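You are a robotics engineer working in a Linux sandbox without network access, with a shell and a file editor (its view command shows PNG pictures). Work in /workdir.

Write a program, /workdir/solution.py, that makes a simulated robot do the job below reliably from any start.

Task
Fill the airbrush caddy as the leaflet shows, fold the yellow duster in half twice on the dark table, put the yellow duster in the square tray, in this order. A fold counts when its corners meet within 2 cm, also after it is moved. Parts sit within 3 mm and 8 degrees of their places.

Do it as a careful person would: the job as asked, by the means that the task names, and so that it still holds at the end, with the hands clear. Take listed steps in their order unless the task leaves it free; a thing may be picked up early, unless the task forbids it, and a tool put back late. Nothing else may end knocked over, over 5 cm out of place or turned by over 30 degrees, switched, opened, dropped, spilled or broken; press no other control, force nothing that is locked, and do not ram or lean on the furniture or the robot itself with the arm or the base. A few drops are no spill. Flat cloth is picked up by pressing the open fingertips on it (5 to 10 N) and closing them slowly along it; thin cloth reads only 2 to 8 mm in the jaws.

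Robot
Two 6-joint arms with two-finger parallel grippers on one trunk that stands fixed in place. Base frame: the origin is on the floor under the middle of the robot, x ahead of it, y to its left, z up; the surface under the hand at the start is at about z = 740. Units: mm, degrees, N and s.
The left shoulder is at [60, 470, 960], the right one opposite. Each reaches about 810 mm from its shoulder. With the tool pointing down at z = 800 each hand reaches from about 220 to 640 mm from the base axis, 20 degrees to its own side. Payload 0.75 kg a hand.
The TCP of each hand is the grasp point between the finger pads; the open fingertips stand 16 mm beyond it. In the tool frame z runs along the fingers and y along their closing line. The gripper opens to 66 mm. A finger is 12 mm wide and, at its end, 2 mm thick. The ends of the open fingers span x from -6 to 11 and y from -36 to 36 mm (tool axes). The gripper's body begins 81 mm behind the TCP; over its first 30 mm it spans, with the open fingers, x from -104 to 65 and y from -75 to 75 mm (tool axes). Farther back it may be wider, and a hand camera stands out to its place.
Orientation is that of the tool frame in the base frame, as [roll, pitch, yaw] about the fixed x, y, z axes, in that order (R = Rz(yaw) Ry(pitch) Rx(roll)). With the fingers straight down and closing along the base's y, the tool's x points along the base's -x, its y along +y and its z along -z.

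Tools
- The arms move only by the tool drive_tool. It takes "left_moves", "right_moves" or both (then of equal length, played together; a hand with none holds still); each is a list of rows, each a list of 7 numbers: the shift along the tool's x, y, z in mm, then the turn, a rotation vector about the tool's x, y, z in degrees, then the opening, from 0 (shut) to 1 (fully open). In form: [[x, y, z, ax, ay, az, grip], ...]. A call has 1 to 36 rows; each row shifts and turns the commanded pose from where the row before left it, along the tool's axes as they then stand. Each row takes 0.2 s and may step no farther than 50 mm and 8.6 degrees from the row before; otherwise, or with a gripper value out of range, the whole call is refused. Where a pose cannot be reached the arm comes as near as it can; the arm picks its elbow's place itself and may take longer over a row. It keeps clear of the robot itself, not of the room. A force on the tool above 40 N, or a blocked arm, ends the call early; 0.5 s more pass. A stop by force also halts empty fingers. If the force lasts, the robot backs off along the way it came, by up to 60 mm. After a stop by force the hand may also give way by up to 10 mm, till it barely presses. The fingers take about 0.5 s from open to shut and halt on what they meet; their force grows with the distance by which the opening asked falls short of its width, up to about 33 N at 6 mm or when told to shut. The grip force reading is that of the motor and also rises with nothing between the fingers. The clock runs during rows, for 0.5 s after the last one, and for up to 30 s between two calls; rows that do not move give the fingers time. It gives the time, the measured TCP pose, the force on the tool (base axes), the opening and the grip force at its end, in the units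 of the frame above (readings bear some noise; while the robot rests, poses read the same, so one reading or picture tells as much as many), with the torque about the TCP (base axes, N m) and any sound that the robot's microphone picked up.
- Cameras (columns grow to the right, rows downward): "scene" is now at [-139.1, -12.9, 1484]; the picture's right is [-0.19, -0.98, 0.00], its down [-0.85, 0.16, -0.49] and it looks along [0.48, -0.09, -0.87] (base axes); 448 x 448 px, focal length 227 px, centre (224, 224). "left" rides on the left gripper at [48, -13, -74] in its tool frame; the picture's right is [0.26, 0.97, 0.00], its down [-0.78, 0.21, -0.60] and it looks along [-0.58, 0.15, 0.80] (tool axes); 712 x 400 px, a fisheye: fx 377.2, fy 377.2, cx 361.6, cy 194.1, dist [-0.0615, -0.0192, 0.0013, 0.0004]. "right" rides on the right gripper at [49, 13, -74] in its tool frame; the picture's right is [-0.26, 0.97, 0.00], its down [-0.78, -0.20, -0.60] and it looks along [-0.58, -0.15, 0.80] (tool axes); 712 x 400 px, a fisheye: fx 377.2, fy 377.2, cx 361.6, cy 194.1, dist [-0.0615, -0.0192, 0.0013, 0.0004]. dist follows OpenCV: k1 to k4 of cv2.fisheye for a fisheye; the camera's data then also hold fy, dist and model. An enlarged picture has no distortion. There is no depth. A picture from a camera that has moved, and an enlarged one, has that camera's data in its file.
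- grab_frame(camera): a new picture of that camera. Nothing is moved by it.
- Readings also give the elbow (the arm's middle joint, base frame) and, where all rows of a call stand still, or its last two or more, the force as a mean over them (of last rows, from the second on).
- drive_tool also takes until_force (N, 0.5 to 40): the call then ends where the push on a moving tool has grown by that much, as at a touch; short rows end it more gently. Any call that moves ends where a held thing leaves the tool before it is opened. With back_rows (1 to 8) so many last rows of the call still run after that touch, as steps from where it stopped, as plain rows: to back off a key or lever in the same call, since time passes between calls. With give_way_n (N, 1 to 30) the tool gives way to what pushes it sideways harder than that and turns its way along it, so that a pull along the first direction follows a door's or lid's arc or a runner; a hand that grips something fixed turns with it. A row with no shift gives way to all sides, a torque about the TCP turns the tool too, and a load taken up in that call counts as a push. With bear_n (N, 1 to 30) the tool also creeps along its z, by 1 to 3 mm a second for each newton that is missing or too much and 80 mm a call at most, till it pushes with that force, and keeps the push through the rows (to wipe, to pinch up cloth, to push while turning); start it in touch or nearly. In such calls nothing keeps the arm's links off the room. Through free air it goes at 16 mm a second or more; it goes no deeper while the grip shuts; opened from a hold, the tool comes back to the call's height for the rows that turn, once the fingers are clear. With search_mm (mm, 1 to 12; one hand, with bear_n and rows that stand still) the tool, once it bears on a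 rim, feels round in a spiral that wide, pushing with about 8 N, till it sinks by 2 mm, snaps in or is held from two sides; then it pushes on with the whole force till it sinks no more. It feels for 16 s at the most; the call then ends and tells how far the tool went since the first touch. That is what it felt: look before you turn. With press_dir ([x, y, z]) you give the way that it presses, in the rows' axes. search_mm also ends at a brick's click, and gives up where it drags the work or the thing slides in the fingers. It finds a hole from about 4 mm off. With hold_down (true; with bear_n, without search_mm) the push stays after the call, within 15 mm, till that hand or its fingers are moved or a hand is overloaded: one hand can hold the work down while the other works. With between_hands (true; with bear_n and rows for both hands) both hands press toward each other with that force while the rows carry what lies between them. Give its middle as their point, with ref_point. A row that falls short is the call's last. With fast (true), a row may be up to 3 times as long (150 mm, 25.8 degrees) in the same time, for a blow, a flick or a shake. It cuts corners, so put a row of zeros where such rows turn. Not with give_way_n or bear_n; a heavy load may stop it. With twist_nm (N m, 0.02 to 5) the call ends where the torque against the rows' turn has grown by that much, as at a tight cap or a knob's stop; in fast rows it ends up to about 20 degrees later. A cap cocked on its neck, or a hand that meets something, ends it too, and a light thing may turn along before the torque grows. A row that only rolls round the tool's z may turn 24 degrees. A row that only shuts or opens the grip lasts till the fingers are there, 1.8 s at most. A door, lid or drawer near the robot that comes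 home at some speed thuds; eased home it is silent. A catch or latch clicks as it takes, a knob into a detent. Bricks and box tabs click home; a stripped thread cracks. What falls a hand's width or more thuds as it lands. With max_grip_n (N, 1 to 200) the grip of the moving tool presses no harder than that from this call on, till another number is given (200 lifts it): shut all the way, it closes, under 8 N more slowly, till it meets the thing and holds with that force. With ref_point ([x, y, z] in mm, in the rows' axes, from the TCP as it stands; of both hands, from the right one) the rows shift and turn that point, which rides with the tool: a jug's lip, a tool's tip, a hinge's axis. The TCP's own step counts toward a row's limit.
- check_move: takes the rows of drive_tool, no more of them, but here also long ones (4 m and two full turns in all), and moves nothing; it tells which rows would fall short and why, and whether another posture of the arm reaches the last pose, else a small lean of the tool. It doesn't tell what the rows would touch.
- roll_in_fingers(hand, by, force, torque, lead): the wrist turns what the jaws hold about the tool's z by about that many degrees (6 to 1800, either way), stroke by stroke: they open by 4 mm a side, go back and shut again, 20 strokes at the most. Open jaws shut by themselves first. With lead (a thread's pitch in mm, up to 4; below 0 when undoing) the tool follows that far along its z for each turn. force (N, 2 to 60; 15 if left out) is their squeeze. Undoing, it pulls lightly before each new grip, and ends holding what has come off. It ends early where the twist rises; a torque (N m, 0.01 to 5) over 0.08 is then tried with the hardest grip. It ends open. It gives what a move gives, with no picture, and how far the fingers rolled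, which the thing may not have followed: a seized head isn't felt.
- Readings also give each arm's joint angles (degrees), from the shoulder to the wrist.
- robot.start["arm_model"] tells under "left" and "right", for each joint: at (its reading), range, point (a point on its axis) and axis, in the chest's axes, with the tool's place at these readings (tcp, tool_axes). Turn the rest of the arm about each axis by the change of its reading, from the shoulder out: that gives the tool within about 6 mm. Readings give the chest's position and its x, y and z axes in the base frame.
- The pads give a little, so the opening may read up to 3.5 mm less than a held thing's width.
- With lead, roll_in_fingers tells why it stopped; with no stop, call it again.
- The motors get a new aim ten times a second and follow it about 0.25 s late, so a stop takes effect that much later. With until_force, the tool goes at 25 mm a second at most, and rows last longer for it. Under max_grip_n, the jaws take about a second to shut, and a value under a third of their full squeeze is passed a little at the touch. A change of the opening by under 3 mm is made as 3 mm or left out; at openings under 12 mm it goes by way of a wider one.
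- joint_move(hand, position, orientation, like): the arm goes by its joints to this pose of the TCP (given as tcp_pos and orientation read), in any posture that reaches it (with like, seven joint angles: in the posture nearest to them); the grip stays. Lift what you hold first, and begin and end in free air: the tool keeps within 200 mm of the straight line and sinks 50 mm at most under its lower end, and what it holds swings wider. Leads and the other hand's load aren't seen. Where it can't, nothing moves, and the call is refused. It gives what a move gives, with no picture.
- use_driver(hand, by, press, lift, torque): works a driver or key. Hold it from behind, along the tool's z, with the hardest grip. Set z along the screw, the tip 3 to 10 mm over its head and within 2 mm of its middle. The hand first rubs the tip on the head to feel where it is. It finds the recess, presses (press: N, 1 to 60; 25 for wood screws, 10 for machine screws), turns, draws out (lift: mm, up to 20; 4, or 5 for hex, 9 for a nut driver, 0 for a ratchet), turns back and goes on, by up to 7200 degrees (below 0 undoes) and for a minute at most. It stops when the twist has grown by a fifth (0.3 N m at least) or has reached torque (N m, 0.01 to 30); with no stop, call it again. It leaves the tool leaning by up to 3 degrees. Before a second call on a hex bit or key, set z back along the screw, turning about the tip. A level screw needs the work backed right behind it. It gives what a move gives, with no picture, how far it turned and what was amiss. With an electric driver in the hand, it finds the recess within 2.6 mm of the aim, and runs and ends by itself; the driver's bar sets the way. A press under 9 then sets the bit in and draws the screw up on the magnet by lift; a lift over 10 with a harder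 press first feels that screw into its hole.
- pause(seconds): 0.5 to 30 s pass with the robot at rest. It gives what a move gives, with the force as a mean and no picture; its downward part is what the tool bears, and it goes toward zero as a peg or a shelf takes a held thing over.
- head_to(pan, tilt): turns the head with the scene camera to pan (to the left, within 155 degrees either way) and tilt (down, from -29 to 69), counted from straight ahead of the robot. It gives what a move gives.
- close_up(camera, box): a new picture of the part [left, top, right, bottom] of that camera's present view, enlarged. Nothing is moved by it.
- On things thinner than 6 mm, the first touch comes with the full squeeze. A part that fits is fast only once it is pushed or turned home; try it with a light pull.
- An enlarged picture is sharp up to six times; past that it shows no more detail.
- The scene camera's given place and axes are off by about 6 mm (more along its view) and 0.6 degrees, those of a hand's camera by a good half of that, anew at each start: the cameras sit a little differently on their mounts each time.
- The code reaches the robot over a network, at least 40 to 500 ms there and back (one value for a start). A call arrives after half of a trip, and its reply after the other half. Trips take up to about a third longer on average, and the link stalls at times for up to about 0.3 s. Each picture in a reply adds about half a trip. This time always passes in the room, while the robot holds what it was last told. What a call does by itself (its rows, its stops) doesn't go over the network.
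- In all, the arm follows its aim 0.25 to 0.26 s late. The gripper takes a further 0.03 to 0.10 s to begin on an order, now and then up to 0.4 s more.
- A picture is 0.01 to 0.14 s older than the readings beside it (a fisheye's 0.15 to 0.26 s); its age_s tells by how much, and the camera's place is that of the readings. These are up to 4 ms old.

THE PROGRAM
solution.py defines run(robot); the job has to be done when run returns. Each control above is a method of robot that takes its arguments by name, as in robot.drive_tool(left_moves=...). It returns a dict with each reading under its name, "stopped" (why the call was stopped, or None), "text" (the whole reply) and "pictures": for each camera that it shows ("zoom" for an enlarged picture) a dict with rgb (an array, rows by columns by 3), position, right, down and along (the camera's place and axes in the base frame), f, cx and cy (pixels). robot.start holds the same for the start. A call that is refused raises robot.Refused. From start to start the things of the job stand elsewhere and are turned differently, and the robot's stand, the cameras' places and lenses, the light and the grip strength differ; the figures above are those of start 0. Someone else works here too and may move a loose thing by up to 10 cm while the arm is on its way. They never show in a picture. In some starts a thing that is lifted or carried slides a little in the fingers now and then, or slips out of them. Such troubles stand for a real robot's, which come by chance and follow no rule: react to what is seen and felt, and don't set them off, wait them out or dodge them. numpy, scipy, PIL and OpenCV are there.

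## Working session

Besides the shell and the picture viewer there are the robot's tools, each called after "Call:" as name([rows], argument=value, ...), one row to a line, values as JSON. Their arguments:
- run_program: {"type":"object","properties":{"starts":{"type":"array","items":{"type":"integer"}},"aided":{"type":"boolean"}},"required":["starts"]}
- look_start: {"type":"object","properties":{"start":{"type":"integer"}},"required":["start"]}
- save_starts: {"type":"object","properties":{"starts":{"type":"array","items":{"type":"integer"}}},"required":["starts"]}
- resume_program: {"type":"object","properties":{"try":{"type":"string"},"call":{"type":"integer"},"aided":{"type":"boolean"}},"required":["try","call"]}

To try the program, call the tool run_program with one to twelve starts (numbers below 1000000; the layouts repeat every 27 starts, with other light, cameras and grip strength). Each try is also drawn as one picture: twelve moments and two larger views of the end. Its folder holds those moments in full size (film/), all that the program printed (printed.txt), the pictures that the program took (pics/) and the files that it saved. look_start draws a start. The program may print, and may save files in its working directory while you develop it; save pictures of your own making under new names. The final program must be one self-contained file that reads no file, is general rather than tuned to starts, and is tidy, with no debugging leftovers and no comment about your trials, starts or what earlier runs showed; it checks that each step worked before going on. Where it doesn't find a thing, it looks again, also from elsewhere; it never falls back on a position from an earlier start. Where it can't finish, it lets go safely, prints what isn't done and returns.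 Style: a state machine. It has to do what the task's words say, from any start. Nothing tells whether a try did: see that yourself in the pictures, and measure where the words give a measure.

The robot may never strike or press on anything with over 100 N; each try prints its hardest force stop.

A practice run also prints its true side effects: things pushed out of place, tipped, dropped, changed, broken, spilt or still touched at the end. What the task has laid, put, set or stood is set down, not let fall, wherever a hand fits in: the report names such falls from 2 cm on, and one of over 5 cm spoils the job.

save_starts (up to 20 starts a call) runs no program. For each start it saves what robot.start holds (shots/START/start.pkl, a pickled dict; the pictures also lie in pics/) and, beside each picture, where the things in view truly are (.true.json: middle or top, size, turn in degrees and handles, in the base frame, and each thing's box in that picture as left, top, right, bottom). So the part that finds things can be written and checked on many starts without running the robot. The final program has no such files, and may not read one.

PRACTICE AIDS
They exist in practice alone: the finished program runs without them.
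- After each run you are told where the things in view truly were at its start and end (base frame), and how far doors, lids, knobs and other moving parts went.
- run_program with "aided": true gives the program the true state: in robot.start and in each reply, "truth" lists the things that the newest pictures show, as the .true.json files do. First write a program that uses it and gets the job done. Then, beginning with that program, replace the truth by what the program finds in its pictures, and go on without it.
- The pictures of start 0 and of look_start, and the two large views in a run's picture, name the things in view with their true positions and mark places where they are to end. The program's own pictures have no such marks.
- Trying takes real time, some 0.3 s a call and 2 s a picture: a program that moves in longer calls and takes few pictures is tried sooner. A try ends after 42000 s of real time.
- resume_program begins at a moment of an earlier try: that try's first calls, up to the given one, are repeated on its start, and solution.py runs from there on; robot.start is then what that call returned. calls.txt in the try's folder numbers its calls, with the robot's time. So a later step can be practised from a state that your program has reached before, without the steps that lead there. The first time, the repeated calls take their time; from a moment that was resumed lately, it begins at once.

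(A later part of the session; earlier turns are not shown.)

View /workdir/dev/a.png

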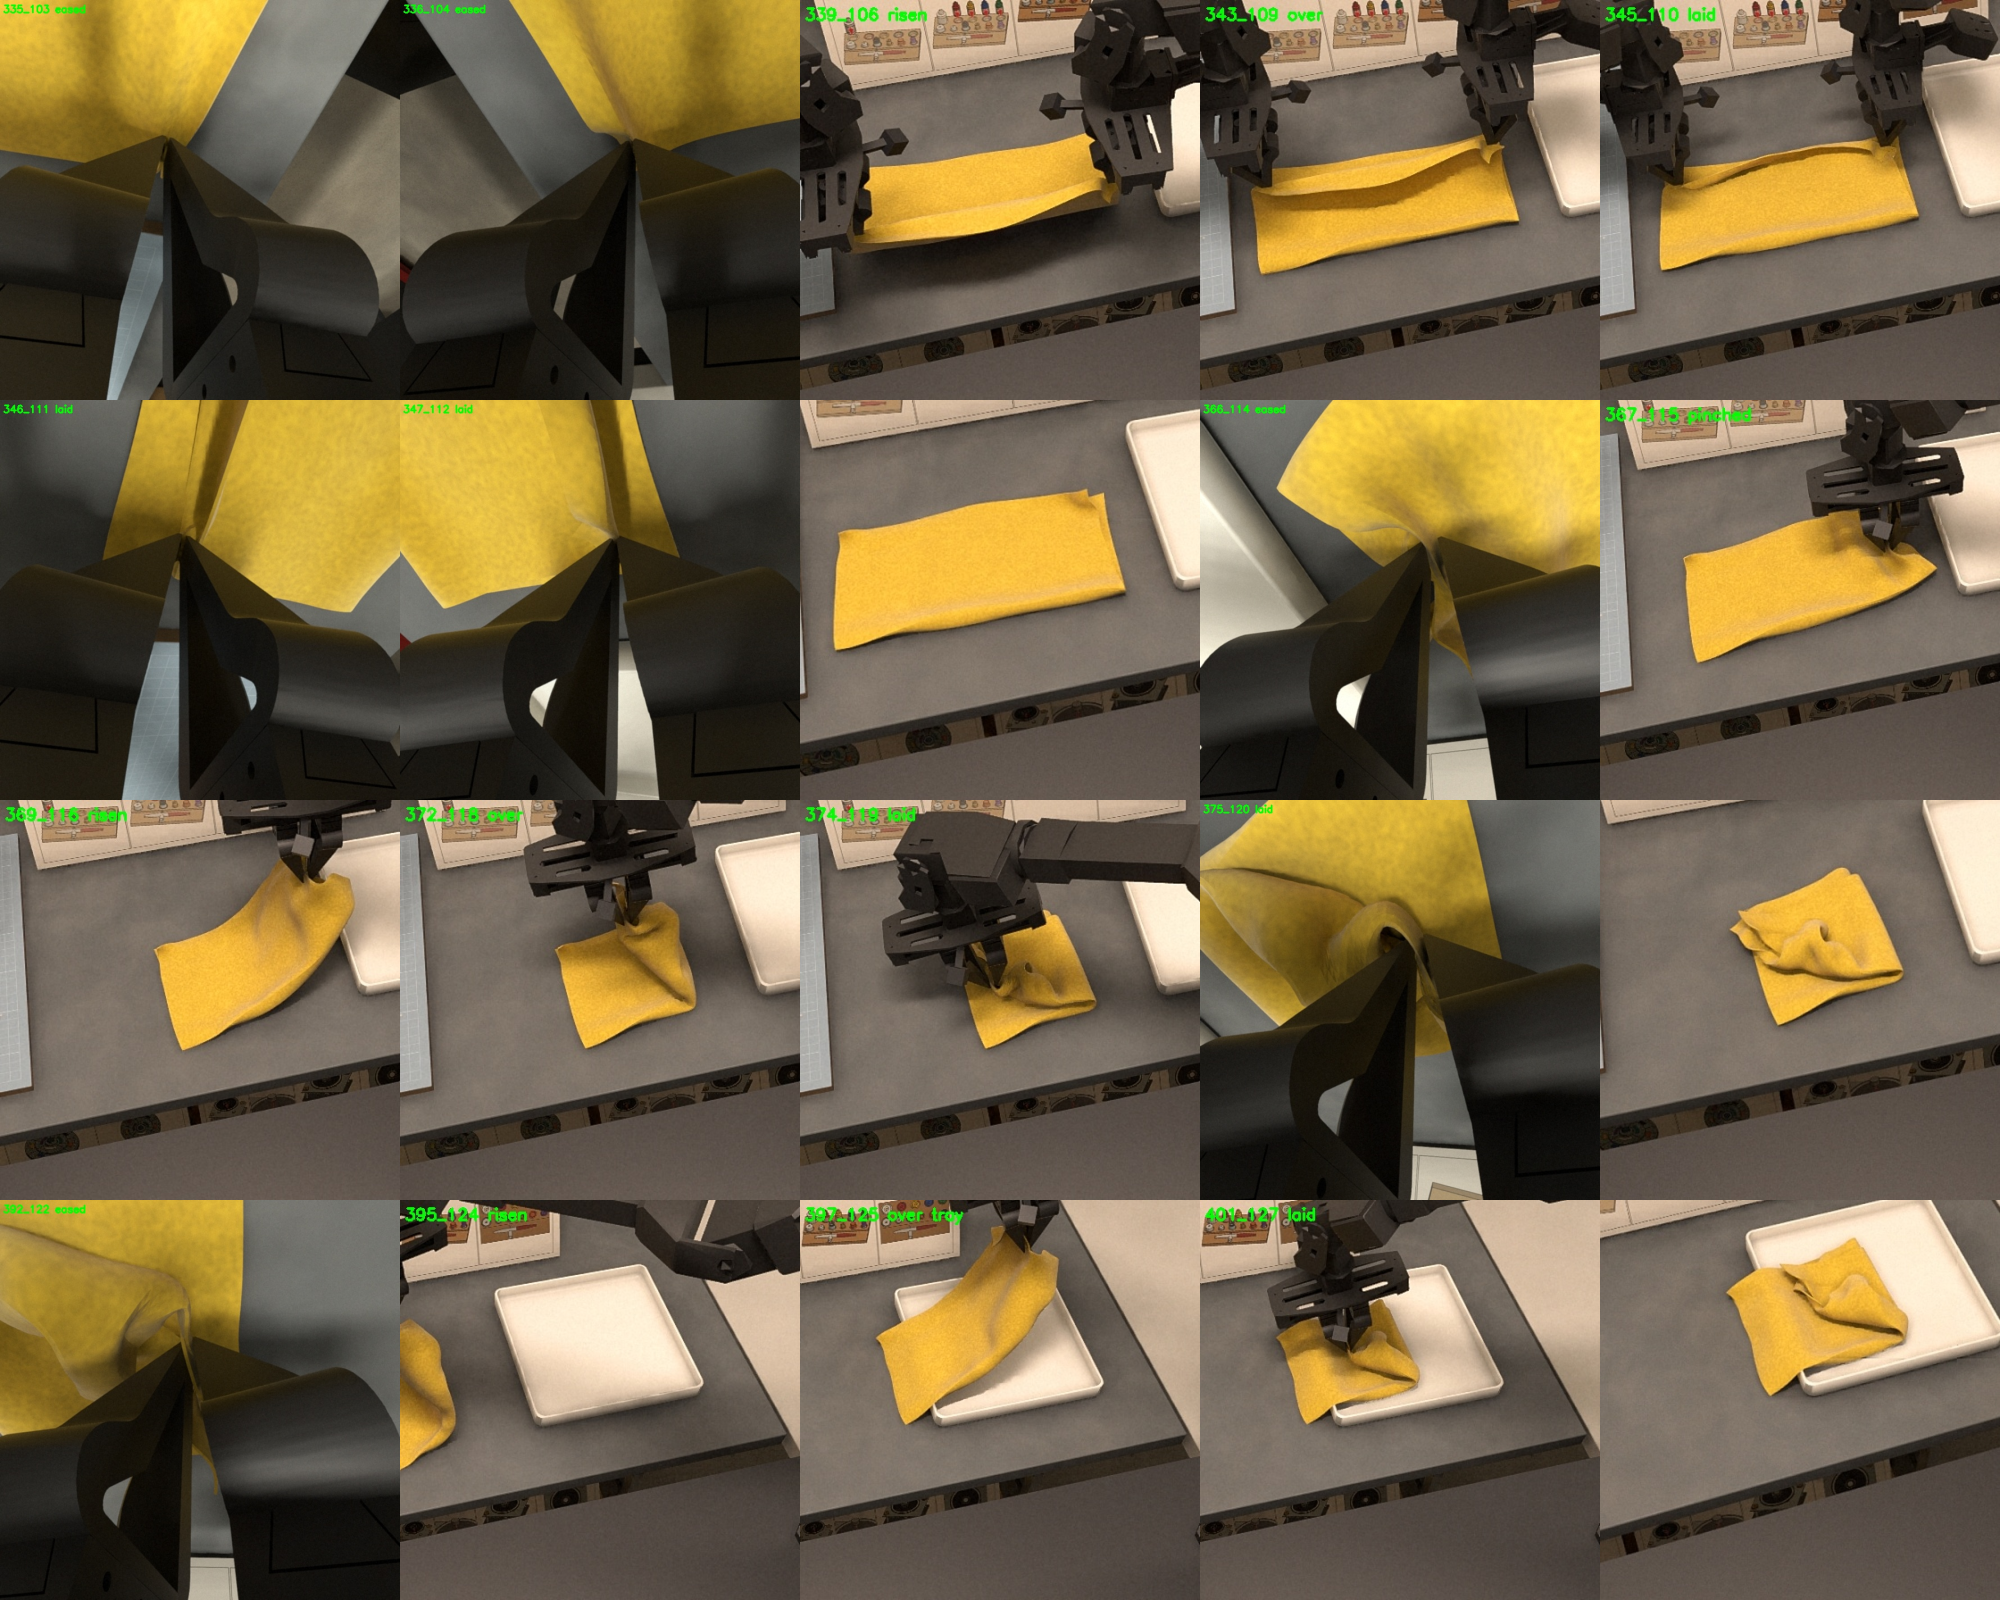

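```bash
cd /workdir; wc -l src/*.py; cat src/70_cloth.py; cat dev/drv/c2.py; cat dev/drv/util.py
```

```text
   114 src/10_geometry.py
   300 src/20_shapes.py
   340 src/30_vision.py
   317 src/35_scene.py
   351 src/40_arm.py
   288 src/50_plan.py
   224 src/60_parts.py
   175 src/70_cloth.py
   156 src/80_job.py
  2265 total


# ------------------------------------------------------ handling the duster

TIP = np.array([3.5, 0, Fingers.TIP])       # the middle of the fingertips
P = dict(opening=34, bite=20, side=10, force=7, rise=125, beyond=0, back=-10, stroke=20, rows=8, scoop=0, low=6, two_bite=26, two_beyond=0)  # dev


def tips_at(rotation, point):
    return pose(rotation, point - rotation @ TIP)


def best_attitude(world, arm, point, options, opening):
    """Of rotations with their costs, the cheapest in which the arm has its fingertips at a point, with room."""
    poses = np.array([tips_at(rotation, point) for rotation, _ in options])
    gap = world.clearance(shifted(poses, Z * 6), hand_cloud(arm, opening), off_walls=5)
    cost = (np.array([cost for _, cost in options]) + posture_cost(arm, poses)
            + np.where(gap > 2.5, np.maximum(8 - gap, 0) ** 2 / 8, np.inf))
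    if not np.isfinite(cost.min()):
        raise Trouble(f'the {arm.name} hand does not reach the duster')
    return poses[cost.argmin(), :3, :3]


class Pinch:
    """One or two hands that hold an edge of the duster. `ahead` points from that edge across the duster."""

    def __init__(self, world, ahead):
        self.world, self.ahead, self.upright = world, ahead, {}

    @property
    def arms(self):
        return list(self.upright)

    def tips(self, arm):
        return carry(arm.T, TIP)

    def approach(self, arm, edge, bite, cameras):
        """Bring the open fingers over the edge: one over the cloth, one beside it."""
        point = (edge + self.ahead * (bite - P['opening'] / 2)) * (1, 1, 0) + Z * TABLE_Z
        options = [(turn(self.ahead * lean) @ pointing(bearing(-camera)), (lean / 12) ** 2)
                   for camera in cameras for lean in range(-40, 41, 4)]
        rotation = best_attitude(self.world, arm, point, options, P['opening'])
        self.upright[arm] = pointing(bearing(-rotation[:, 0]))
        point = point + Z * 5 * abs(rotation[2, 0])
        travel(self.world, arm, tips_at(rotation, point + Z * 22), P['opening'])
        arm.move(tips_at(rotation, point + Z * 6), pace=0.3)
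        arm.settle(tips_at(rotation, point + Z * 5), TIP, 1.2, 2)
        note('approach', arm.name, point, self.tips(arm), arm.T[:3, :3].ravel(), arm.q)  # dev

    def close(self):
        """Press the fingertips down, close them slowly and ease off."""
        drive({arm: arm.pushing(-Z * P['force'], shifted(arm.T, Z * (TABLE_Z - 1 - self.tips(arm)[2]))) for arm in self.arms},
              free=False, max_grip_n=200)
        note('press', *[np.r_[self.tips(arm), arm.read('wrist_force')] for arm in self.arms])  # dev
        widths = np.r_[np.linspace(P['opening'], 0, P['rows'] + 1)[1:], 0, 0]
        drive({arm: [arm.q] * len(widths) for arm in self.arms}, widths, False, True, tremble=0.06)
        note('closed', *[np.r_[self.tips(arm), arm.read('wrist_force'), arm.opening, arm.read('grasp_force')] for arm in self.arms])  # dev
        self.shift(0, 12, opening=0, pace=0.1)
        [handsnap(arm, 'eased') for arm in self.arms]; tell(_last[0], 'eased')  # dev
        if min(arm.opening for arm in self.arms) < 0.6:
            raise Trouble('the pinch is empty')

    def go(self, points, rotations=None, pace=0.3, opening=None):
        """Take each hand's fingertips straight to a point."""
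        goals = {arm: tips_at(arm.T[:3, :3] if rotations is None else rotations[arm], points[arm]) for arm in self.arms}
        count = max(row_count(arm.T, goal, pace) for arm, goal in goals.items())
        tip = pose(position=TIP)
        drive({arm: arm.route(straight(arm.T @ tip, goal @ tip, count=count) @ inverse(tip)) for arm, goal in goals.items()},
              opening, False)
        note('go', *[np.r_[self.tips(arm) - points[arm], arm.opening] for arm in self.arms])  # dev

    def shift(self, ahead, up, **options):
        self.go({arm: self.tips(arm) + self.ahead * ahead + Z * up for arm in self.arms}, **options)

    def attitudes(self, points, wish):
        """How each hand is to stand at a point; it would like to lean `wish` degrees ahead."""
        across = np.cross(self.ahead, Z)
        return {arm: best_attitude(self.world, arm, points[arm], [
            (turn(across * forward) @ turn(self.ahead * lean) @ upright, (lean / 25) ** 2 + ((forward - wish) / 20) ** 2)
            for lean in range(-45, 46, 5) for forward in range(-40, 51, 5)], 20) for arm, upright in self.upright.items()}

    def let_go(self, stroke):
        drive({arm: [arm.q] * 3 for arm in self.arms}, np.array([8, 14, 20]), False)
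        self.shift(stroke, 25, pace=0.15)
        self.shift(0, 50)


def fold_away(job):
    """Fold the duster's near edge onto its far edge with both hands."""
    world, cloth, (left, right) = job.world, job.world.duster, job.arms
    near_right, far_right, far_left, near_left = cloth.corners
    ahead = unit(far_right + far_left - near_right - near_left)
    inward = {left: np.cross(ahead, Z), right: np.cross(Z, ahead)}
    near, far = {left: near_left, right: near_right}, {left: far_left, right: far_right}
    pinch, inset = Pinch(world, ahead), {}
    for arm in job.arms:
        side = cloth.edge_near(near[arm] + ahead * P['bite'], -inward[arm])
        inset[arm] = max((side - near[arm]) @ inward[arm], 0) + P['side']
        pinch.approach(arm, cloth.edge_near(near[arm] + inward[arm] * inset[arm], -ahead), P['bite'], [inward[arm]])
    pinch.close()
    snap(job, 'pinched')  # dev
    pinch.go({arm: near[arm] + inward[arm] * (inset[arm] + 1) + Z * P['rise'] for arm in job.arms})
    snap(job, 'risen')  # dev
    far = {arm: far[arm] - ahead * (P['rise'] - 15) for arm in job.arms}
    rotations = pinch.attitudes({arm: far[arm] + inward[arm] * inset[arm] for arm in job.arms}, P['back'])
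    pinch.go({arm: far[arm] + inward[arm] * (inset[arm] + 1) - ahead * 60 + Z * 65 for arm in job.arms}, rotations)
    for arm in job.arms:
        view = arm.look(np.vstack([frame_at(far[arm], 50), pinch.tips(arm)]))
        dump(view.rgb, 'corner')  # dev
        try: seen = cloth_corner(view, far[arm], ahead - inward[arm])  # dev
        except Trouble as t: note(t); seen = far[arm]  # dev
        note('corner', seen, seen - far[arm])  # dev
        far[arm] = seen
    snap(job, 'over')  # dev
    goals = {arm: far[arm] + inward[arm] * (inset[arm] + 1) + ahead * P['beyond'] + Z * P['low'] for arm in job.arms}
    pinch.go(goals, pinch.attitudes(goals, P['back']), pace=0.2)
    snap(job, 'laid'); [handsnap(arm, 'laid') for arm in job.arms]  # dev
    pinch.let_go(P['stroke'])


def fold_across(job):
    """Fold the right end of the halved duster onto its left end."""
    world, cloth, arm = job.world, job.world.duster, job.arms[1]
    near_right, far_right, far_left, near_left = cloth.corners
    ahead = unit(far_left + near_left - near_right - far_right)
    along = np.cross(ahead, Z)
    edge = cloth.edge_near((near_right + far_right) / 2, -ahead)
    bulge = ((near_right + far_right) / 2 - edge) @ ahead
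    pinch = Pinch(world, ahead)
    pinch.approach(arm, edge, P['two_bite'], [along, -along])
    pinch.close()
    snap(job, 'pinched')  # dev
    pinch.go({arm: edge + Z * P['rise']})
    snap(job, 'risen')  # dev
    expected = [corner - ahead * (P['rise'] - 15) for corner in (near_left, far_left)]
    goals = {arm: np.mean(expected, 0)}
    pinch.go({arm: goals[arm] - ahead * 70 + Z * 75}, pinch.attitudes(goals, P['back']))
    view = job.head.glance(np.vstack([frame_at(corner, 60) for corner in expected]))
    dump(view.rgb, 'corners'); snap(job, 'over')  # dev
    try:  # dev
        seen = [cloth_corner(view, corner, ahead + side * along) for corner, side in zip(expected, (-1, 1))]
    except Trouble as t: note(t); seen = expected  # dev
    note('corners', np.array(seen).ravel(), (np.array(seen) - expected).ravel(), bulge)  # dev
    goals = {arm: np.mean(seen, 0) + ahead * (bulge + P['two_beyond']) + Z * (P['low'] + 3)}
    pinch.go(goals, pinch.attitudes(goals, P['back']), pace=0.2)
    snap(job, 'laid'); handsnap(arm, 'laid')  # dev
    pinch.let_go(P['stroke'])


def stow(job):
    """Take the folded duster by its open edges and lay it in the tray."""
    world, cloth, arm, tray = job.world, job.world.duster, job.arms[1], job.world.tray
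    near_right, far_right, far_left, near_left = cloth.corners
    ahead = unit(near_right + far_right - far_left - near_left)
    along = np.cross(ahead, Z)
    edge = cloth.edge_near((near_left + far_left) / 2, -ahead)
    length = (cloth.outline @ ahead).max() - edge @ ahead
    pinch = Pinch(world, ahead)
    pinch.approach(arm, edge, P['two_bite'], [along, -along])
    pinch.close()
    snap(job, 'pinched')  # dev
    pinch.go({arm: edge + ahead * 40 + Z * (length + Tray.RIM + 10)})
    snap(job, 'risen')  # dev
    squared = turn(Z * ((bearing(tray.T[:3, 0]) - bearing(ahead) + 45) % 90 - 45))
    pinch.ahead, pinch.upright[arm] = squared @ ahead, squared @ pinch.upright[arm]
    floor = carry(tray.T, Z * Tray.FLOOR)
    goals = {arm: floor - pinch.ahead * (length / 2 - 8) + Z * 8}
    rotations = pinch.attitudes(goals, 10)
    pinch.go({arm: floor + pinch.ahead * 15 + Z * (length + Tray.RIM + 6)}, rotations)
    snap(job, 'over tray')  # dev
    pinch.go({arm: floor + Z * length * 0.65})
    snap(job, 'touching')  # dev
    pinch.go(goals, pace=0.2)
    snap(job, 'laid'); handsnap(arm, 'laid')  # dev
    pinch.let_go(0)

def run(robot):
    job = load_job(robot, '/workdir/runs/010_start12/jobs/315.pkl'); keep = dict(_state)
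    other = load_job(robot, '/workdir/runs/011_start12/jobs/341.pkl'); _state.update(keep)
    for a, b in zip(job.arms, other.arms): a.calibration, a.calibrated, a.tones = b.calibration, True, b.tones
    job.arms[1].lag = other.arms[1].lag
    P.update(force=2.0, rows=10, opening=30, bite=33, side=14, beyond=-25, two_beyond=-25, two_bite=33)
    cloth_all(job)

def dump(rgb, tag):
    _state['n'] += 1; os.makedirs('ov', exist_ok=True); name = f"{_state['calls']:03d}_{_state['n']:03d}"
    im = rgb[:, :, ::-1].copy(); cv2.putText(im, name + ' ' + tag, (5, 22), 0, .6, (0, 255, 0), 2); cv2.imwrite(f'ov/{name}.jpg', im)
def snap(job, tag, half=50):
    r = job.link.call('close_up', camera='scene', box=[224 - half, 224 - half, 224 + half, 224 + half]); dump(r['pictures']['zoom']['rgb'], tag)
    tell(r, tag)
def tell(r, tag):
    d = truth_things(r).get('yellow duster')
    if d: note('TRUTH', tag, str(d.get('own_corners')), d.get('lies_open'), d.get('top_z'), str({k: v for k, v in d.items() if k not in ('name', 'own_corners', 'corners', 'box', 'lies_open', 'top_z')}))
def handsnap(arm, tag, points=None):
    v = arm.look(frame_at(carry(arm.T, (0, 0, 16)), 55) if points is None else points); dump(v.rgb, tag); return v
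def face(job, target):
    way = target - job.head.eye
    job.link.call('head_to', pan=float(bearing(way)), tilt=float(np.clip(90 - angle(way, -Z), 0, 68)))
def tips(point, heading, lean=0, spin=0):
    return pose(pointing(heading, lean) @ turn(Z * spin), point) @ pose(position=(-3.5, 0, -16))
def pinch(world, arm, tool, width, force=7, rows=10):
    travel(world, arm, shifted(tool, Z * 25), width)
    arm.move(shifted(tool, Z * 4), pace=.3); arm.settle(shifted(tool, Z * 4), (3.5, 0, 16), 1.0)
    note('before', carry(arm.T, (3.5, 0, 16)), arm.read('wrist_force'))
    arm.bear(force, rows=4)
    note('borne', carry(arm.T, (3.5, 0, 16)), arm.read('wrist_force'), arm.link.readings['text'][-300:])
    arm.bear(force, rows=rows + 2, opening=np.r_[np.linspace(width, 0, rows + 1)[1:], 0, 0], max_grip_n=200)
    note('pinched', carry(arm.T, (3.5, 0, 16)), arm.opening, arm.read('grasp_force'), arm.read('wrist_force'))
def cloth_look(job, tag):
    view = job.look_over(job.world.duster.middle - 100 * Y); dump(view.rgb, tag); tell(_last[0], tag)
    pickle.dump(dict(rgb=view.rgb, f=view.f, centre=view.centre, T=view.T, balance=view.balance), open(f'{tag}.pkl', 'wb'))
    job.world.duster = d = Cloth(view); note('cloth', d.corners[:, :2].ravel(), d.area, d.whole); return view
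_last = [None]; _call2 = Link.call
def _keep(self, c, **k):
    _last[0] = r = _call2(self, c, **k); return r
Link.call = _keep
def snap(job, tag, half=170):
    dump(job.head.glance(frame_at(job.world.duster.middle + 30 * Z - 30 * X - 200 * Y * ('tray' in _state), half)).rgb, tag); tell(_last[0], tag)
def cloth_all(job):
    world = job.world; L, R = job.arms
    world.tray = find_tray(cloth_look(job, 'flat'))
    fold_away(job); cloth_look(job, 'half'); save_job(job, 'half')
    fold_across(job); cloth_look(job, 'quarter'); save_job(job, 'quarter')
    _state['tray'] = 1
    stow(job); cloth_look(job, 'stowed')
```

```bash
cd /workdir; cat src/10_geometry.py src/40_arm.py src/80_job.py
```

```text
"""Fill the airbrush caddy, fold the duster twice and lay it in the tray.

Units are mm and degrees. A pose is a 4x4 matrix. A twist is a shift and a
rotation vector, in world axes, about the origin of the pose it applies to.
The world is the robot's base frame as the levelled scene camera sees it.
"""
import itertools
from collections import Counter

import cv2
import numpy as np
from scipy.linalg import block_diag
from scipy.spatial import cKDTree
from scipy.spatial.transform import Rotation

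cv2.setNumThreads(1)

X, Y, Z = np.eye(3)
RAD = np.pi / 180


# ---------------------------------------------------------------- geometry

def norm(v):
    return np.linalg.norm(v, axis=-1)


def unit(v):
    v = np.asarray(v, float)
    return v / np.maximum(norm(v), 1e-9)[..., None]


def turn(vector):
    return cv2.Rodrigues(np.asarray(vector, float) * RAD)[0]


def turn_of(matrix):
    return Rotation.from_matrix(matrix).as_rotvec() / RAD


def angle(a, b):
    return np.arccos(np.clip(unit(a) @ unit(b), -1, 1)) / RAD


def bearing(v):
    return np.arctan2(v[1], v[0]) / RAD


def towards(heading):
    return np.array([np.cos(heading * RAD), np.sin(heading * RAD), 0.0])


def wrap(degrees):
    return (degrees + 180) % 360 - 180


def pose(rotation=None, position=(0, 0, 0)):
    T = np.eye(4)
    if rotation is not None:
        T[:3, :3] = rotation
    T[:3, 3] = position
    return T


def inverse(T):
    return pose(T[:3, :3].T, -T[:3, :3].T @ T[:3, 3])


def carry(T, points):
    return np.asarray(points) @ T[:3, :3].T + T[:3, 3]


def shifted(T, shift):
    T = T.copy()
    T[..., :3, 3] += shift
    return T


def twisted(T, twist):
    T = shifted(T, twist[:3])
    T[..., :3, :3] = turn(twist[3:]) @ T[..., :3, :3]
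    return T


def twist_between(A, B):
    return np.r_[B[:3, 3] - A[:3, 3], turn_of(B[:3, :3] @ A[:3, :3].T)]


def lever(arm):
    """The matrix that restates a twist about a point `arm` away."""
    M = np.eye(6)
    M[:3, 3:] = np.cross(np.eye(3), arm).T * RAD
    return M


def swing(a, b):
    """The shortest rotation that takes direction a to direction b."""
    axis = np.cross(a, b)
    if norm(axis) < 1e-6:
        axis = np.cross(a, X if abs(unit(a)[0]) < 0.7 else Y)
    return turn(unit(axis) * angle(a, b))


def spread(shift, tilt, axes=None):
    """Covariance of a twist from standard deviations along the given axes."""
    B = np.diag(np.r_[np.ones(3) * shift, np.ones(3) * tilt])
    if axes is not None:
        B = np.kron(np.eye(2), axes) @ B
    return B @ B.T


def pointing(heading, lean=0.0):
    """Tool axes: fingers down, then leaning towards a heading, camera behind."""
    return turn(Z * heading) @ turn(-Y * lean) @ np.diag([-1.0, 1.0, -1.0])


# -------------------------------------------------------------------- arms

class Trouble(Exception):
    """A step did not work as planned."""


class Link:
    """The robot's controls and its newest readings."""

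    def __init__(self, robot):
        self.robot, self.readings = robot, robot.start

    def call(self, control, **arguments):
        try:
            reply = getattr(self.robot, control)(**arguments)
        except self.robot.Refused as refusal:
            raise Trouble(f'{control} was refused: {refusal}') from refusal
        if 'left_tcp_pos' in reply:
            self.readings = reply
        return reply


def hinge(axis, degrees):
    """Rotations about one base axis, for any array of angles."""
    cross = np.cross(np.eye(3), axis)
    radians = np.asarray(degrees)[..., None, None] * RAD
    return np.eye(3) + np.sin(radians) * cross + (1 - np.cos(radians)) * cross @ cross


class Chain:
    """An arm's kinematics as its motors read them. Works on stacks of poses and of joint angles."""
    UPPER_ARM, FOREARM, HAND = np.array([59.55, 0, 300]), 300.0, 199.74

    def __init__(self, side):
        self.side, self.shoulder = side, np.array([60, 470 * side, 960.0])

    def forward(self, q):
        q = np.moveaxis(q, -1, 0)
        upper = hinge(Z, -self.side * q[0]) @ hinge(Y, q[1])
        fore = upper @ hinge(Y, q[2])
        tool = fore @ hinge(Z, -self.side * q[3]) @ hinge(Y, q[4]) @ hinge(Z, -self.side * q[5])
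        T = np.tile(np.eye(4), q.shape[1:] + (1, 1))
        T[..., :3, :3] = tool
        T[..., :3, 3] = self.shoulder + upper @ self.UPPER_ARM + fore[..., 2] * self.FOREARM + tool[..., 2] * self.HAND
        return T

    def joints(self, T):
        """Joint angles with the elbow up; the elbow is straight where the pose is out of reach."""
        x, y, z = np.moveaxis(T[..., :3, 3] - T[..., :3, 2] * self.HAND - self.shoulder, -1, 0)
        upper, crook = norm(self.UPPER_ARM), np.arctan2(self.UPPER_ARM[0], self.UPPER_ARM[2])
        cosine = (x * x + y * y + z * z - upper ** 2 - self.FOREARM ** 2) / (2 * upper * self.FOREARM)
        bend = np.arccos(np.clip(cosine, -1, 1))
        lift = np.arctan2(np.hypot(x, y), z) - np.arctan2(self.FOREARM * np.sin(bend), upper + self.FOREARM * np.cos(bend))
        swivel = np.arctan2(y, x)
        wrist = hinge(Y, -(lift + bend) / RAD) @ hinge(Z, -swivel / RAD) @ T[..., :3, :3]
        return np.stack([-self.side * swivel, lift - crook, bend + crook,
                         -self.side * np.arctan2(wrist[..., 1, 2], wrist[..., 0, 2]),
                         np.arccos(np.clip(wrist[..., 2, 2], -1, 1)),
                         -self.side * np.arctan2(wrist[..., 2, 1], -wrist[..., 2, 0])], -1) / RAD


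class Calibration:
    """A Kalman filter for how the true hand and its camera lie off the readings."""
    OFFSET, SAG, BASE, MOUNT, LOCAL = slice(0, 6), slice(6, 12), slice(12, 18), slice(18, 24), slice(24, 30)
    LOCAL_DOUBT = spread(1.5, 0.3)

    def __init__(self, chain, mount):
        self.chain, self.mount, self.state = chain, mount, np.zeros(30)
        self.doubt = block_diag(np.eye(6) * 2.0 ** 2, np.eye(6) * 0.6 ** 2, spread([7, 7, 3], [0.25, 0.25, 0.7]),
                                spread([2.2, 2.2, 5.5], 0.35, mount[:3, :3]), self.LOCAL_DOUBT)

    def bend(self, q, state):
        """What the true joint angles have over the read ones: offsets, and sag under the arm's weight."""
        _, upper, elbow, roll, pitch, _ = np.moveaxis(q * RAD, -1, 0)
        fore = upper + elbow
        loads = [0 * fore, 0.6 * (np.sin(upper + 0.2) + np.sin(fore)), np.sin(fore),
                 np.sin(fore) * np.sin(roll) * np.sin(pitch),
                 np.cos(fore) * np.sin(pitch) + np.sin(fore) * np.cos(roll) * np.cos(pitch), 0 * fore]
        return state[self.OFFSET] + state[self.SAG] * np.stack(loads, -1)

    def base(self, state):
        shoulder = pose(position=self.chain.shoulder)
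        return twisted(shoulder, state[self.BASE]) @ inverse(shoulder)

    def tool(self, q, state=None):
        state = self.state if state is None else state
        return twisted(self.base(state) @ self.chain.forward(q + self.bend(q, state)), state[self.LOCAL])

    def joints(self, T):
        true = self.chain.joints(inverse(self.base(self.state)) @ twisted(T, -self.state[self.LOCAL]))
        return true - self.bend(true - self.bend(true, self.state), self.state)

    def camera(self, q, state=None):
        state = self.state if state is None else state
        return self.tool(q, state) @ twisted(self.mount, state[self.MOUNT])

    def sensitivity(self, apparent):
        """How the state changes `apparent(state)`, a pose."""
        now = apparent(self.state)
        return np.array([twist_between(now, apparent(self.state + 0.01 * e)) / 0.01 for e in np.eye(30)]).T

    def learn(self, H, doubt, twist, information):
        """Take in that a thing, expected with covariance `doubt`, was seen off by `twist`."""
        weight = np.linalg.inv(doubt)
        gain = self.doubt @ H.T @ weight
        self.state = self.state - gain @ twist
        self.doubt = self.doubt - gain @ (doubt - np.linalg.inv(weight + information)) @ gain.T

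    def wander(self, travel):
        """The error that the joint model leaves changes as the arm moves."""
        keep = np.ones(30)
        keep[self.LOCAL] = np.exp(-travel / 400 - 0.002)
        self.state, self.doubt = self.state * keep, self.doubt * np.outer(keep, keep)
        self.doubt[self.LOCAL, self.LOCAL] += self.LOCAL_DOUBT * (1 - keep[-1] ** 2)


def eased(count):
    t = np.arange(1, count + 1) / count
    return t * t * (3 - 2 * t)


def row_count(A, B, pace):
    """How many rows an eased move takes at a share of the top speed."""
    twist = twist_between(A, B)
    return int(np.ceil(1 + 1.5 * max(norm(twist[:3]) / 45, norm(twist[3:]) / 8) / pace))


def straight(A, B, pace=0.6, count=None):
    twist = twist_between(A, B)
    return np.array([twisted(A, twist * t) for t in eased(count or row_count(A, B, pace))])


class Arm:
    """One arm. Poses are true tool poses in the world; routes are lists of read joint angles."""
    LOWEST = np.array([-150, -90, 19, -160, 8, -172])
    HIGHEST = np.array([150, 68.5, 165, 160, 122, 172])
    STIFFNESS = np.array([1.4, 1.4, 1.4, 1.4, 1.4, 1.4])     # N m per degree
    WIDEST, LEAST_STEP = 66.0, 0.025

    def __init__(self, link, name):
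        self.link, self.name, self.side = link, name, 1 if name == 'left' else -1
        self.chain = Chain(self.side)
        self.lens = link.robot.start['pictures'][name]
        self.calibration = Calibration(self.chain, inverse(self.read_pose()) @ camera_pose(self.lens))
        self.calibrated, self.last_look = False, self.q
        # Friction: what each joint reads over its command after moving down (row 0) or up (row 1).
        self.lag = np.array([[0.3, 1.8, 1.1, 0.25, 0.15, 0.35], [-0.3, 0.2, 0.1, -0.25, -0.15, -0.35]])
        self.aim, self.aim_known = self.chain.forward(self.q - self.lag.mean(0)), False
        self.grip, self.held, self.parked = 1.0, None, False
        self.tones = np.float32([5.25, -0.04, 0])

    def read(self, key):
        return self.link.readings[f'{self.name}_{key}']

    def read_pose(self):
        return pose(Rotation.from_euler('xyz', self.read('orientation'), degrees=True).as_matrix(), self.read('tcp_pos'))

    @property
    def q(self):
        coarse = np.delete(np.array(self.read('joint angles'), float), 2)
        fine = self.chain.joints(self.read_pose())
        return fine if abs(fine - coarse).max() < 2 else coarse

    @property
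    def T(self):
        return self.calibration.tool(self.q)

    def uncertainty(self, T):
        """The standard deviation of the tool's place at a pose, in mm."""
        q = self.calibration.joints(T)
        H = self.calibration.sensitivity(lambda state: self.calibration.tool(q, state))[:3]
        return np.sqrt(np.linalg.eigvalsh(H @ self.calibration.doubt @ H.T)[-1])

    @property
    def opening(self):
        return self.read('opening')

    def margin(self, q):
        """Degrees to the nearest limit of each joint."""
        return np.minimum(q - self.LOWEST, self.HIGHEST - q)

    def route(self, poses):
        q = self.calibration.joints(poses)
        if self.margin(q).min() < -1.4 or abs(np.diff(np.vstack([self.q, q]), axis=0)).max() > 60:
            raise Trouble('a pose is out of reach')
        return q

    def aims(self, route):
        """Commanded poses that lead the joints along a route in spite of their friction."""
        lag, before, out = self.q - self.chain.joints(self.aim), self.q, []
        for q in route:
            moving = abs(q - before) > self.LEAST_STEP
            lag = np.where(moving, self.lag[(q > before) * 1, np.arange(6)], lag)
            before = np.where(moving, q, before)
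            out.append(self.chain.forward(before - lag))
        return out

    def learn_lag(self, before, route):
        """Update the friction estimate from where a free move ended."""
        lag = self.q - self.chain.joints(self.aim)
        steps = np.diff(np.vstack([before, route]), axis=0)
        for joint, asked in enumerate(steps.T):
            tail = np.cumsum(asked[::-1])
            if abs(tail).max() > self.LEAST_STEP:
                up = int(tail[np.argmax(abs(tail) > self.LEAST_STEP)] > 0)
                change = lag[joint] - self.lag[up, joint]
                self.lag[up, joint] += 0.6 * change
                self.lag[1 - up, joint] += 0.3 * change * (len(route) > 8)
        middle, half = self.lag.mean(0), np.maximum((self.lag[0] - self.lag[1]) / 2, 0.02)
        self.lag = middle + np.outer((1, -1), half)

    def follow(self, route, opening=None, free=True, **options):
        return drive({self: route}, opening, free, **options)

    def move(self, T, opening=None, pace=0.6, free=True, **options):
        """Go straight to a pose."""
        return self.follow(self.route(straight(self.T, T, pace)), opening, free, **options)

    def miss(self, T, point):
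        """How far a point of the tool is from where the pose T would put it."""
        return carry(T, point) - carry(self.T, point)

    def settle(self, T, point=(0, 0, 10), within=0.6, tries=3):
        """Correct the pose until a point of the tool is in its place; the wrist, which sticks, is left alone."""
        if norm(twist_between(self.T, T)[3:]) > 1.5:
            self.move(T, pace=0.3)
        for _ in range(tries):
            q, miss = self.q, self.miss(T, point)
            if norm(miss * (1, 1, 0.5)) < within:
                break
            now = carry(self.T, point)
            J = np.array([carry(self.calibration.tool(q + step), point) - now for step in np.eye(6)[:3]]).T
            step = np.r_[np.linalg.solve(J.T @ J + 0.3 * np.eye(3), J.T @ miss), 0, 0, 0]
            self.follow(q + step * np.array([[0.5], [1]]))

    def jump(self, q):
        """Go by joint_move, which also tells the commanded pose anew."""
        aim = self.chain.forward(q - self.lag.mean(0))
        reply = self.link.call('joint_move', hand=self.name, position=aim[:3, 3].tolist(),
                               orientation=Rotation.from_matrix(aim[:3, :3]).as_euler('xyz', degrees=True).tolist(),
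                               like=np.insert(q, 2, 0).tolist())
        self.aim, self.aim_known = aim, not reply['stopped']

    def bear(self, force, direction=-Z, rows=3, **options):
        """Stand still and push along a direction with a force."""
        return self.follow([self.q] * rows, free=False, expect_stop=True, bear_n=force,
                           press_dir=(direction @ self.T[:3, :3]).tolist(), **options)

    def pushing(self, force, T):
        """A route to a pose, and on so that the soft joints push with a force on what the tool touches there."""
        way = self.route(straight(self.T, T, count=3))
        reach = np.array([self.calibration.tool(way[-1] + step)[:3, 3] - T[:3, 3] for step in np.eye(6)]) / RAD / 1000
        return np.vstack([way, way[-1] + np.outer((0.5, 1), reach @ force / self.STIFFNESS)])

    def check_hold(self, width):
        if self.opening < width - 6:
            name, self.held = self.held.name, None
            raise Trouble(f'the {name} has slipped from the fingers')

    def set_opening(self, opening, **options):
        self.follow([self.q], opening, False, **options)

    def look(self, points):
        """An enlarged picture of the hand camera that holds the points."""
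        self.calibration.wander(abs(self.q - self.last_look) @ (8, 8, 6, 4, 4, 2))
        self.last_look = self.q
        T, lens = self.calibration.camera(self.q), self.lens
        local = carry(inverse(T), points)
        off_axis = np.minimum(np.arctan2(norm(local[:, :2]), local[:, 2]), 1.0)
        radius = off_axis * (1 + np.polyval([*lens['dist'][::-1], 0], off_axis ** 2))
        uv = unit(local[:, :2]) * radius[:, None] * lens['f'] + (lens['cx'], lens['cy'])
        size = np.array(lens['rgb'].shape[1::-1])
        half = np.minimum(np.clip(np.ptp(uv, axis=0).max() / 2 + 6, 65, 260), size / 2)
        centre = np.clip((uv.min(0) + uv.max(0)) / 2, half, size - half)
        box = np.r_[centre - half, centre + half].astype(int).tolist()
        picture = self.link.call('close_up', camera=self.name, box=box)['pictures']['zoom']
        view = View(picture['rgb'], picture['f'], (picture['cx'], picture['cy']), T,
                    Thing('fingers', Fingers(self.opening), self.T))
        balance(view, self.tones)
        return view

    def observe(self, view, thing, others=(), least=0.5):
        """Find a thing near its expected pose, and learn about the arm from it. Gives the thing as seen, or None."""
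        calibration, q = self.calibration, self.q
        seen_from_camera = inverse(view.T) @ thing.T
        H = calibration.sensitivity(lambda state: calibration.camera(q, state) @ seen_from_camera)
        doubt = H @ calibration.doubt @ H.T + thing.doubt
        found = search(thing, view, doubt, others)
        if found.found < least or found.count < 20:
            return None
        if surprise(thing.T, found.T, doubt) < 45:
            calibration.learn(H, doubt, twist_between(thing.T, found.T), found.information / 4)
        correction = calibration.camera(q) @ inverse(view.T)
        view.T, view.hand = calibration.camera(q), view.hand.at(self.T)
        seen = thing.at(correction @ found.T)
        seen.doubt = np.linalg.inv(np.linalg.inv(thing.doubt) + found.information / 20) + spread(0.7, 0.7)
        return seen

    def find_fingertips(self):
        """Learn where the hand camera sits from the fingertips in its picture."""
        calibration, tips = self.calibration, Thing('fingertips', Fingertips(self.opening), np.eye(4))
        view = self.look(carry(self.T, [(x, y, 16) for x in (-25, 20) for y in (-55, 55)]))
        view.T, view.hand = twisted(calibration.mount, calibration.state[calibration.MOUNT]), None
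        H = calibration.sensitivity(lambda state: twisted(calibration.mount, state[calibration.MOUNT]) @ inverse(view.T))
        doubt = H @ calibration.doubt @ H.T + spread(0.15, 0.2)
        found = search(tips, view, doubt)
        if found.found > 0.6:
            calibration.learn(H, doubt, twist_between(tips.T, found.T), found.information / 4)
        return found.found > 0.6


def drive(routes, opening=None, free=True, expect_stop=False, tremble=0, **options):
    """Play routes of equal length for one or both arms. `opening` is one width or one for each row."""
    arms = list(routes)
    link, before = arms[0].link, [arm.q for arm in arms]
    aims = [arm.aims(routes[arm]) for arm in arms]
    rows = [[] for _ in arms]
    for index, goals in enumerate(zip(*aims)):
        twists = [twist_between(arm.aim, goal) for arm, goal in zip(arms, goals)]
        pieces = int(max(max(norm(twist[:3]) / 49, norm(twist[3:]) / 8.5) for twist in twists)) + 1
        for arm, twist, moves in zip(arms, twists, rows):
            if opening is not None:
                arm.grip = float(np.clip(np.broadcast_to(opening, len(aims[0]))[index] / arm.WIDEST, 0, 1))
            for _ in range(pieces):
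                moves.append([*(twist[:3] @ arm.aim[:3, :3] / pieces), *(twist[3:] @ arm.aim[:3, :3] / pieces), arm.grip])
                arm.aim = twisted(arm.aim, twist / pieces)
    for arm, moves in zip(arms, rows):
        moves.append([0, 0, 0, 0, 0, 0, arm.grip])
        arm.parked = False
        for index, row in enumerate(moves[:len(moves) // 2 * 2]):
            row[0] += tremble * (-1) ** index
    calls = np.array_split(np.array(rows), (len(rows[0]) + 35) // 36, axis=1)
    for call in calls:
        try:
            stopped = link.call('drive_tool', **options,
                                **{f'{arm.name}_moves': moves.tolist() for arm, moves in zip(arms, call)})['stopped']
        except Trouble as refusal:
            stopped = str(refusal)
        if stopped or 'bear_n' in options:
            for arm in arms:
                arm.aim, arm.aim_known = arm.chain.forward(arm.q - arm.lag.mean(0)), False
        if stopped:
            if expect_stop:
                return stopped
            raise Trouble(f'the move was stopped: {stopped}')
    if free:
        for arm, q in zip(arms, before):
            arm.learn_lag(q, routes[arm])
    return None


# ----------------------------------------------------------------- the job

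class Job:
    """The state machine. Each state is a method that gives the next state."""
    PARTS = ['airbrush', *KIT]
    WORK_AREA = [np.array([500, y, BOARD_Z]) for y in (130, -250, 480)]

    def __init__(self, robot):
        self.link = Link(robot)
        self.head, self.arms = Head(self.link), [Arm(self.link, name) for name in ('left', 'right')]
        self.world = self.planner = self.view = None
        self.placed, self.failures, self.undone = [], Counter(), []

    def run(self, state):
        while state is not None:
            save_job(self, state.__name__)  # dev
            try:
                state = state()
            except Trouble as trouble:
                note('TROUBLE', state.__name__, trouble)  # dev
                state = self.after(trouble, state)
        if self.undone:
            print('Not done:', '; '.join(self.undone))

    @property
    def waiting(self):
        """The parts that still have to go in, in the leaflet's order."""
        return [name for name in self.PARTS if name not in self.placed and self.failures[name] < 7]

    def after(self, trouble, state):
        """Count a failure and choose the state that recovers from it."""
        if state == self.fill and self.waiting:
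            self.failures[self.waiting[0]] += 1
            return self.free_hands
        self.failures[state.__name__] += 1
        if self.failures[state.__name__] < 4:
            return self.free_hands
        self.undone.append(str(trouble))
        return None

    def alone(self, arm):
        """Get one arm ready to work, with the other out of its way."""
        for other in self.arms:
            if other is not arm:
                park(self.world, other)
        if not arm.calibrated:
            calibrate(self.world, arm)
            if arm.side < 0 and self.world.duster is not None:
                calibrate_over_duster(self.world, arm, 2)
        return arm

    def look_over(self, target):
        """A view of the scene camera with both hands out of it."""
        for arm in self.arms:
            park(self.world, arm)
        view = self.head.survey(target)
        balance(view, self.head.tones)
        return view

    def locate_caddy(self):
        for target in self.WORK_AREA:
            view = self.look_over(target)
            try:
                if self.world is not None and self.head.confirms(view, self.world):
                    return view
                caddy = self.head.level(view, find_caddy(view))
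            except Trouble:
                continue
            if self.world is None:
                self.world = World(caddy)
                self.planner = Planner(self.world, self.arms)
            self.world.set_caddy(caddy)
            for name in self.placed:
                self.world.parts[name] = self.world.parts[name].at(self.world.place(name))
            reference = board_tones(view, self.world)
            self.head.tones = view.balance = self.head.tones if reference is None else reference
            return view
        raise Trouble('the caddy is not found')

    def survey(self):
        """Find the caddy, the duster and every part that is not yet in its place."""
        view = self.locate_caddy()
        world = self.world
        try:
            world.duster = Cloth(view)
        except Trouble:
            world.duster = None
        loose = [name for name in self.PARTS if name not in self.placed]
        world.parts = {name: world.parts[name] for name in self.placed}
        for name in loose:
            part = Thing(name, shape_of(name), world.place(name))
            if self.failures[name] and merit_of(view, part, world.others() + [world.caddy]) > 0.85:
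                world.parts[name] = part
        world.parts.update(Finder(view, world).find([name for name in loose if name not in world.parts]))
        return self.fill if all(name in world.parts for name in self.waiting) else self.seek

    def seek(self):
        """Look for missing parts to both sides, then from above with a hand camera."""
        world = self.world
        spots = carry(world.caddy.T, [(x, y, 0) for y in (0, 190, -190, -380) for x in (-190, -20)])
        for index, target in enumerate(self.WORK_AREA[1:] + list(spots)):
            missing = [name for name in self.waiting if name not in world.parts]
            if not missing:
                break
            if index < 2:
                view = self.look_over(target)
            else:
                arm = self.alone(self.arms[int(target[1] < -100)])
                hover(world, arm, target, 300)
                view = arm.look(frame_at(target, 130))
            world.parts.update(Finder(view, world).find(missing))
        return self.fill

    def fill(self):
        """Take the next part one move nearer to its place."""
        if not self.waiting:
            return self.finish
        name, world = self.waiting[0], self.world
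        if name not in world.parts:
            raise Trouble(f'the {name} is not found')
        if not world.parts[name].plain:
            examine(world, self.alone(self.arms[int(world.parts[name].middle[1] < -120)]), name)
        move = self.planner.next_move(world.parts[name], self.failures[name])
        note('PLAN', name, move.arm.name, move.final, move.cost, move.width, move.pick[:3, 2], move.goal[:3, 3], move.arm.calibration.joints(move.pick), move.arm.calibration.joints(move.place))  # dev
        self.alone(move.arm)
        Handler(world, move).run()
        self.failures[name] += 0.5
        off, turned = world.error(world.parts[name])
        note('RESULT', name, round(off, 1), round(turned, 1))  # dev
        if off < 2.7 and turned < 6:
            world.parts[name] = world.parts[name].at(world.place(name))
            self.placed.append(name)
        return self.fill

    def free_hands(self):
        """Put down what a hand still holds and draw it back."""
        for arm in self.arms:
            if arm.held is not None and arm.opening > 5:
                Handler(self.world, self.planner.aside(arm)).put()
            arm.held = None
            if not arm.parked and self.world is not None:
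                withdraw(self.world, arm)
        return self.survey

    def finish(self):
        for arm in self.arms:
            park(self.world, arm)
        self.undone += [f'the {name} is not in the caddy' for name in self.PARTS if name not in self.placed]
        return None


def run(robot):
    job = Job(robot)
    job.run(job.survey)
```

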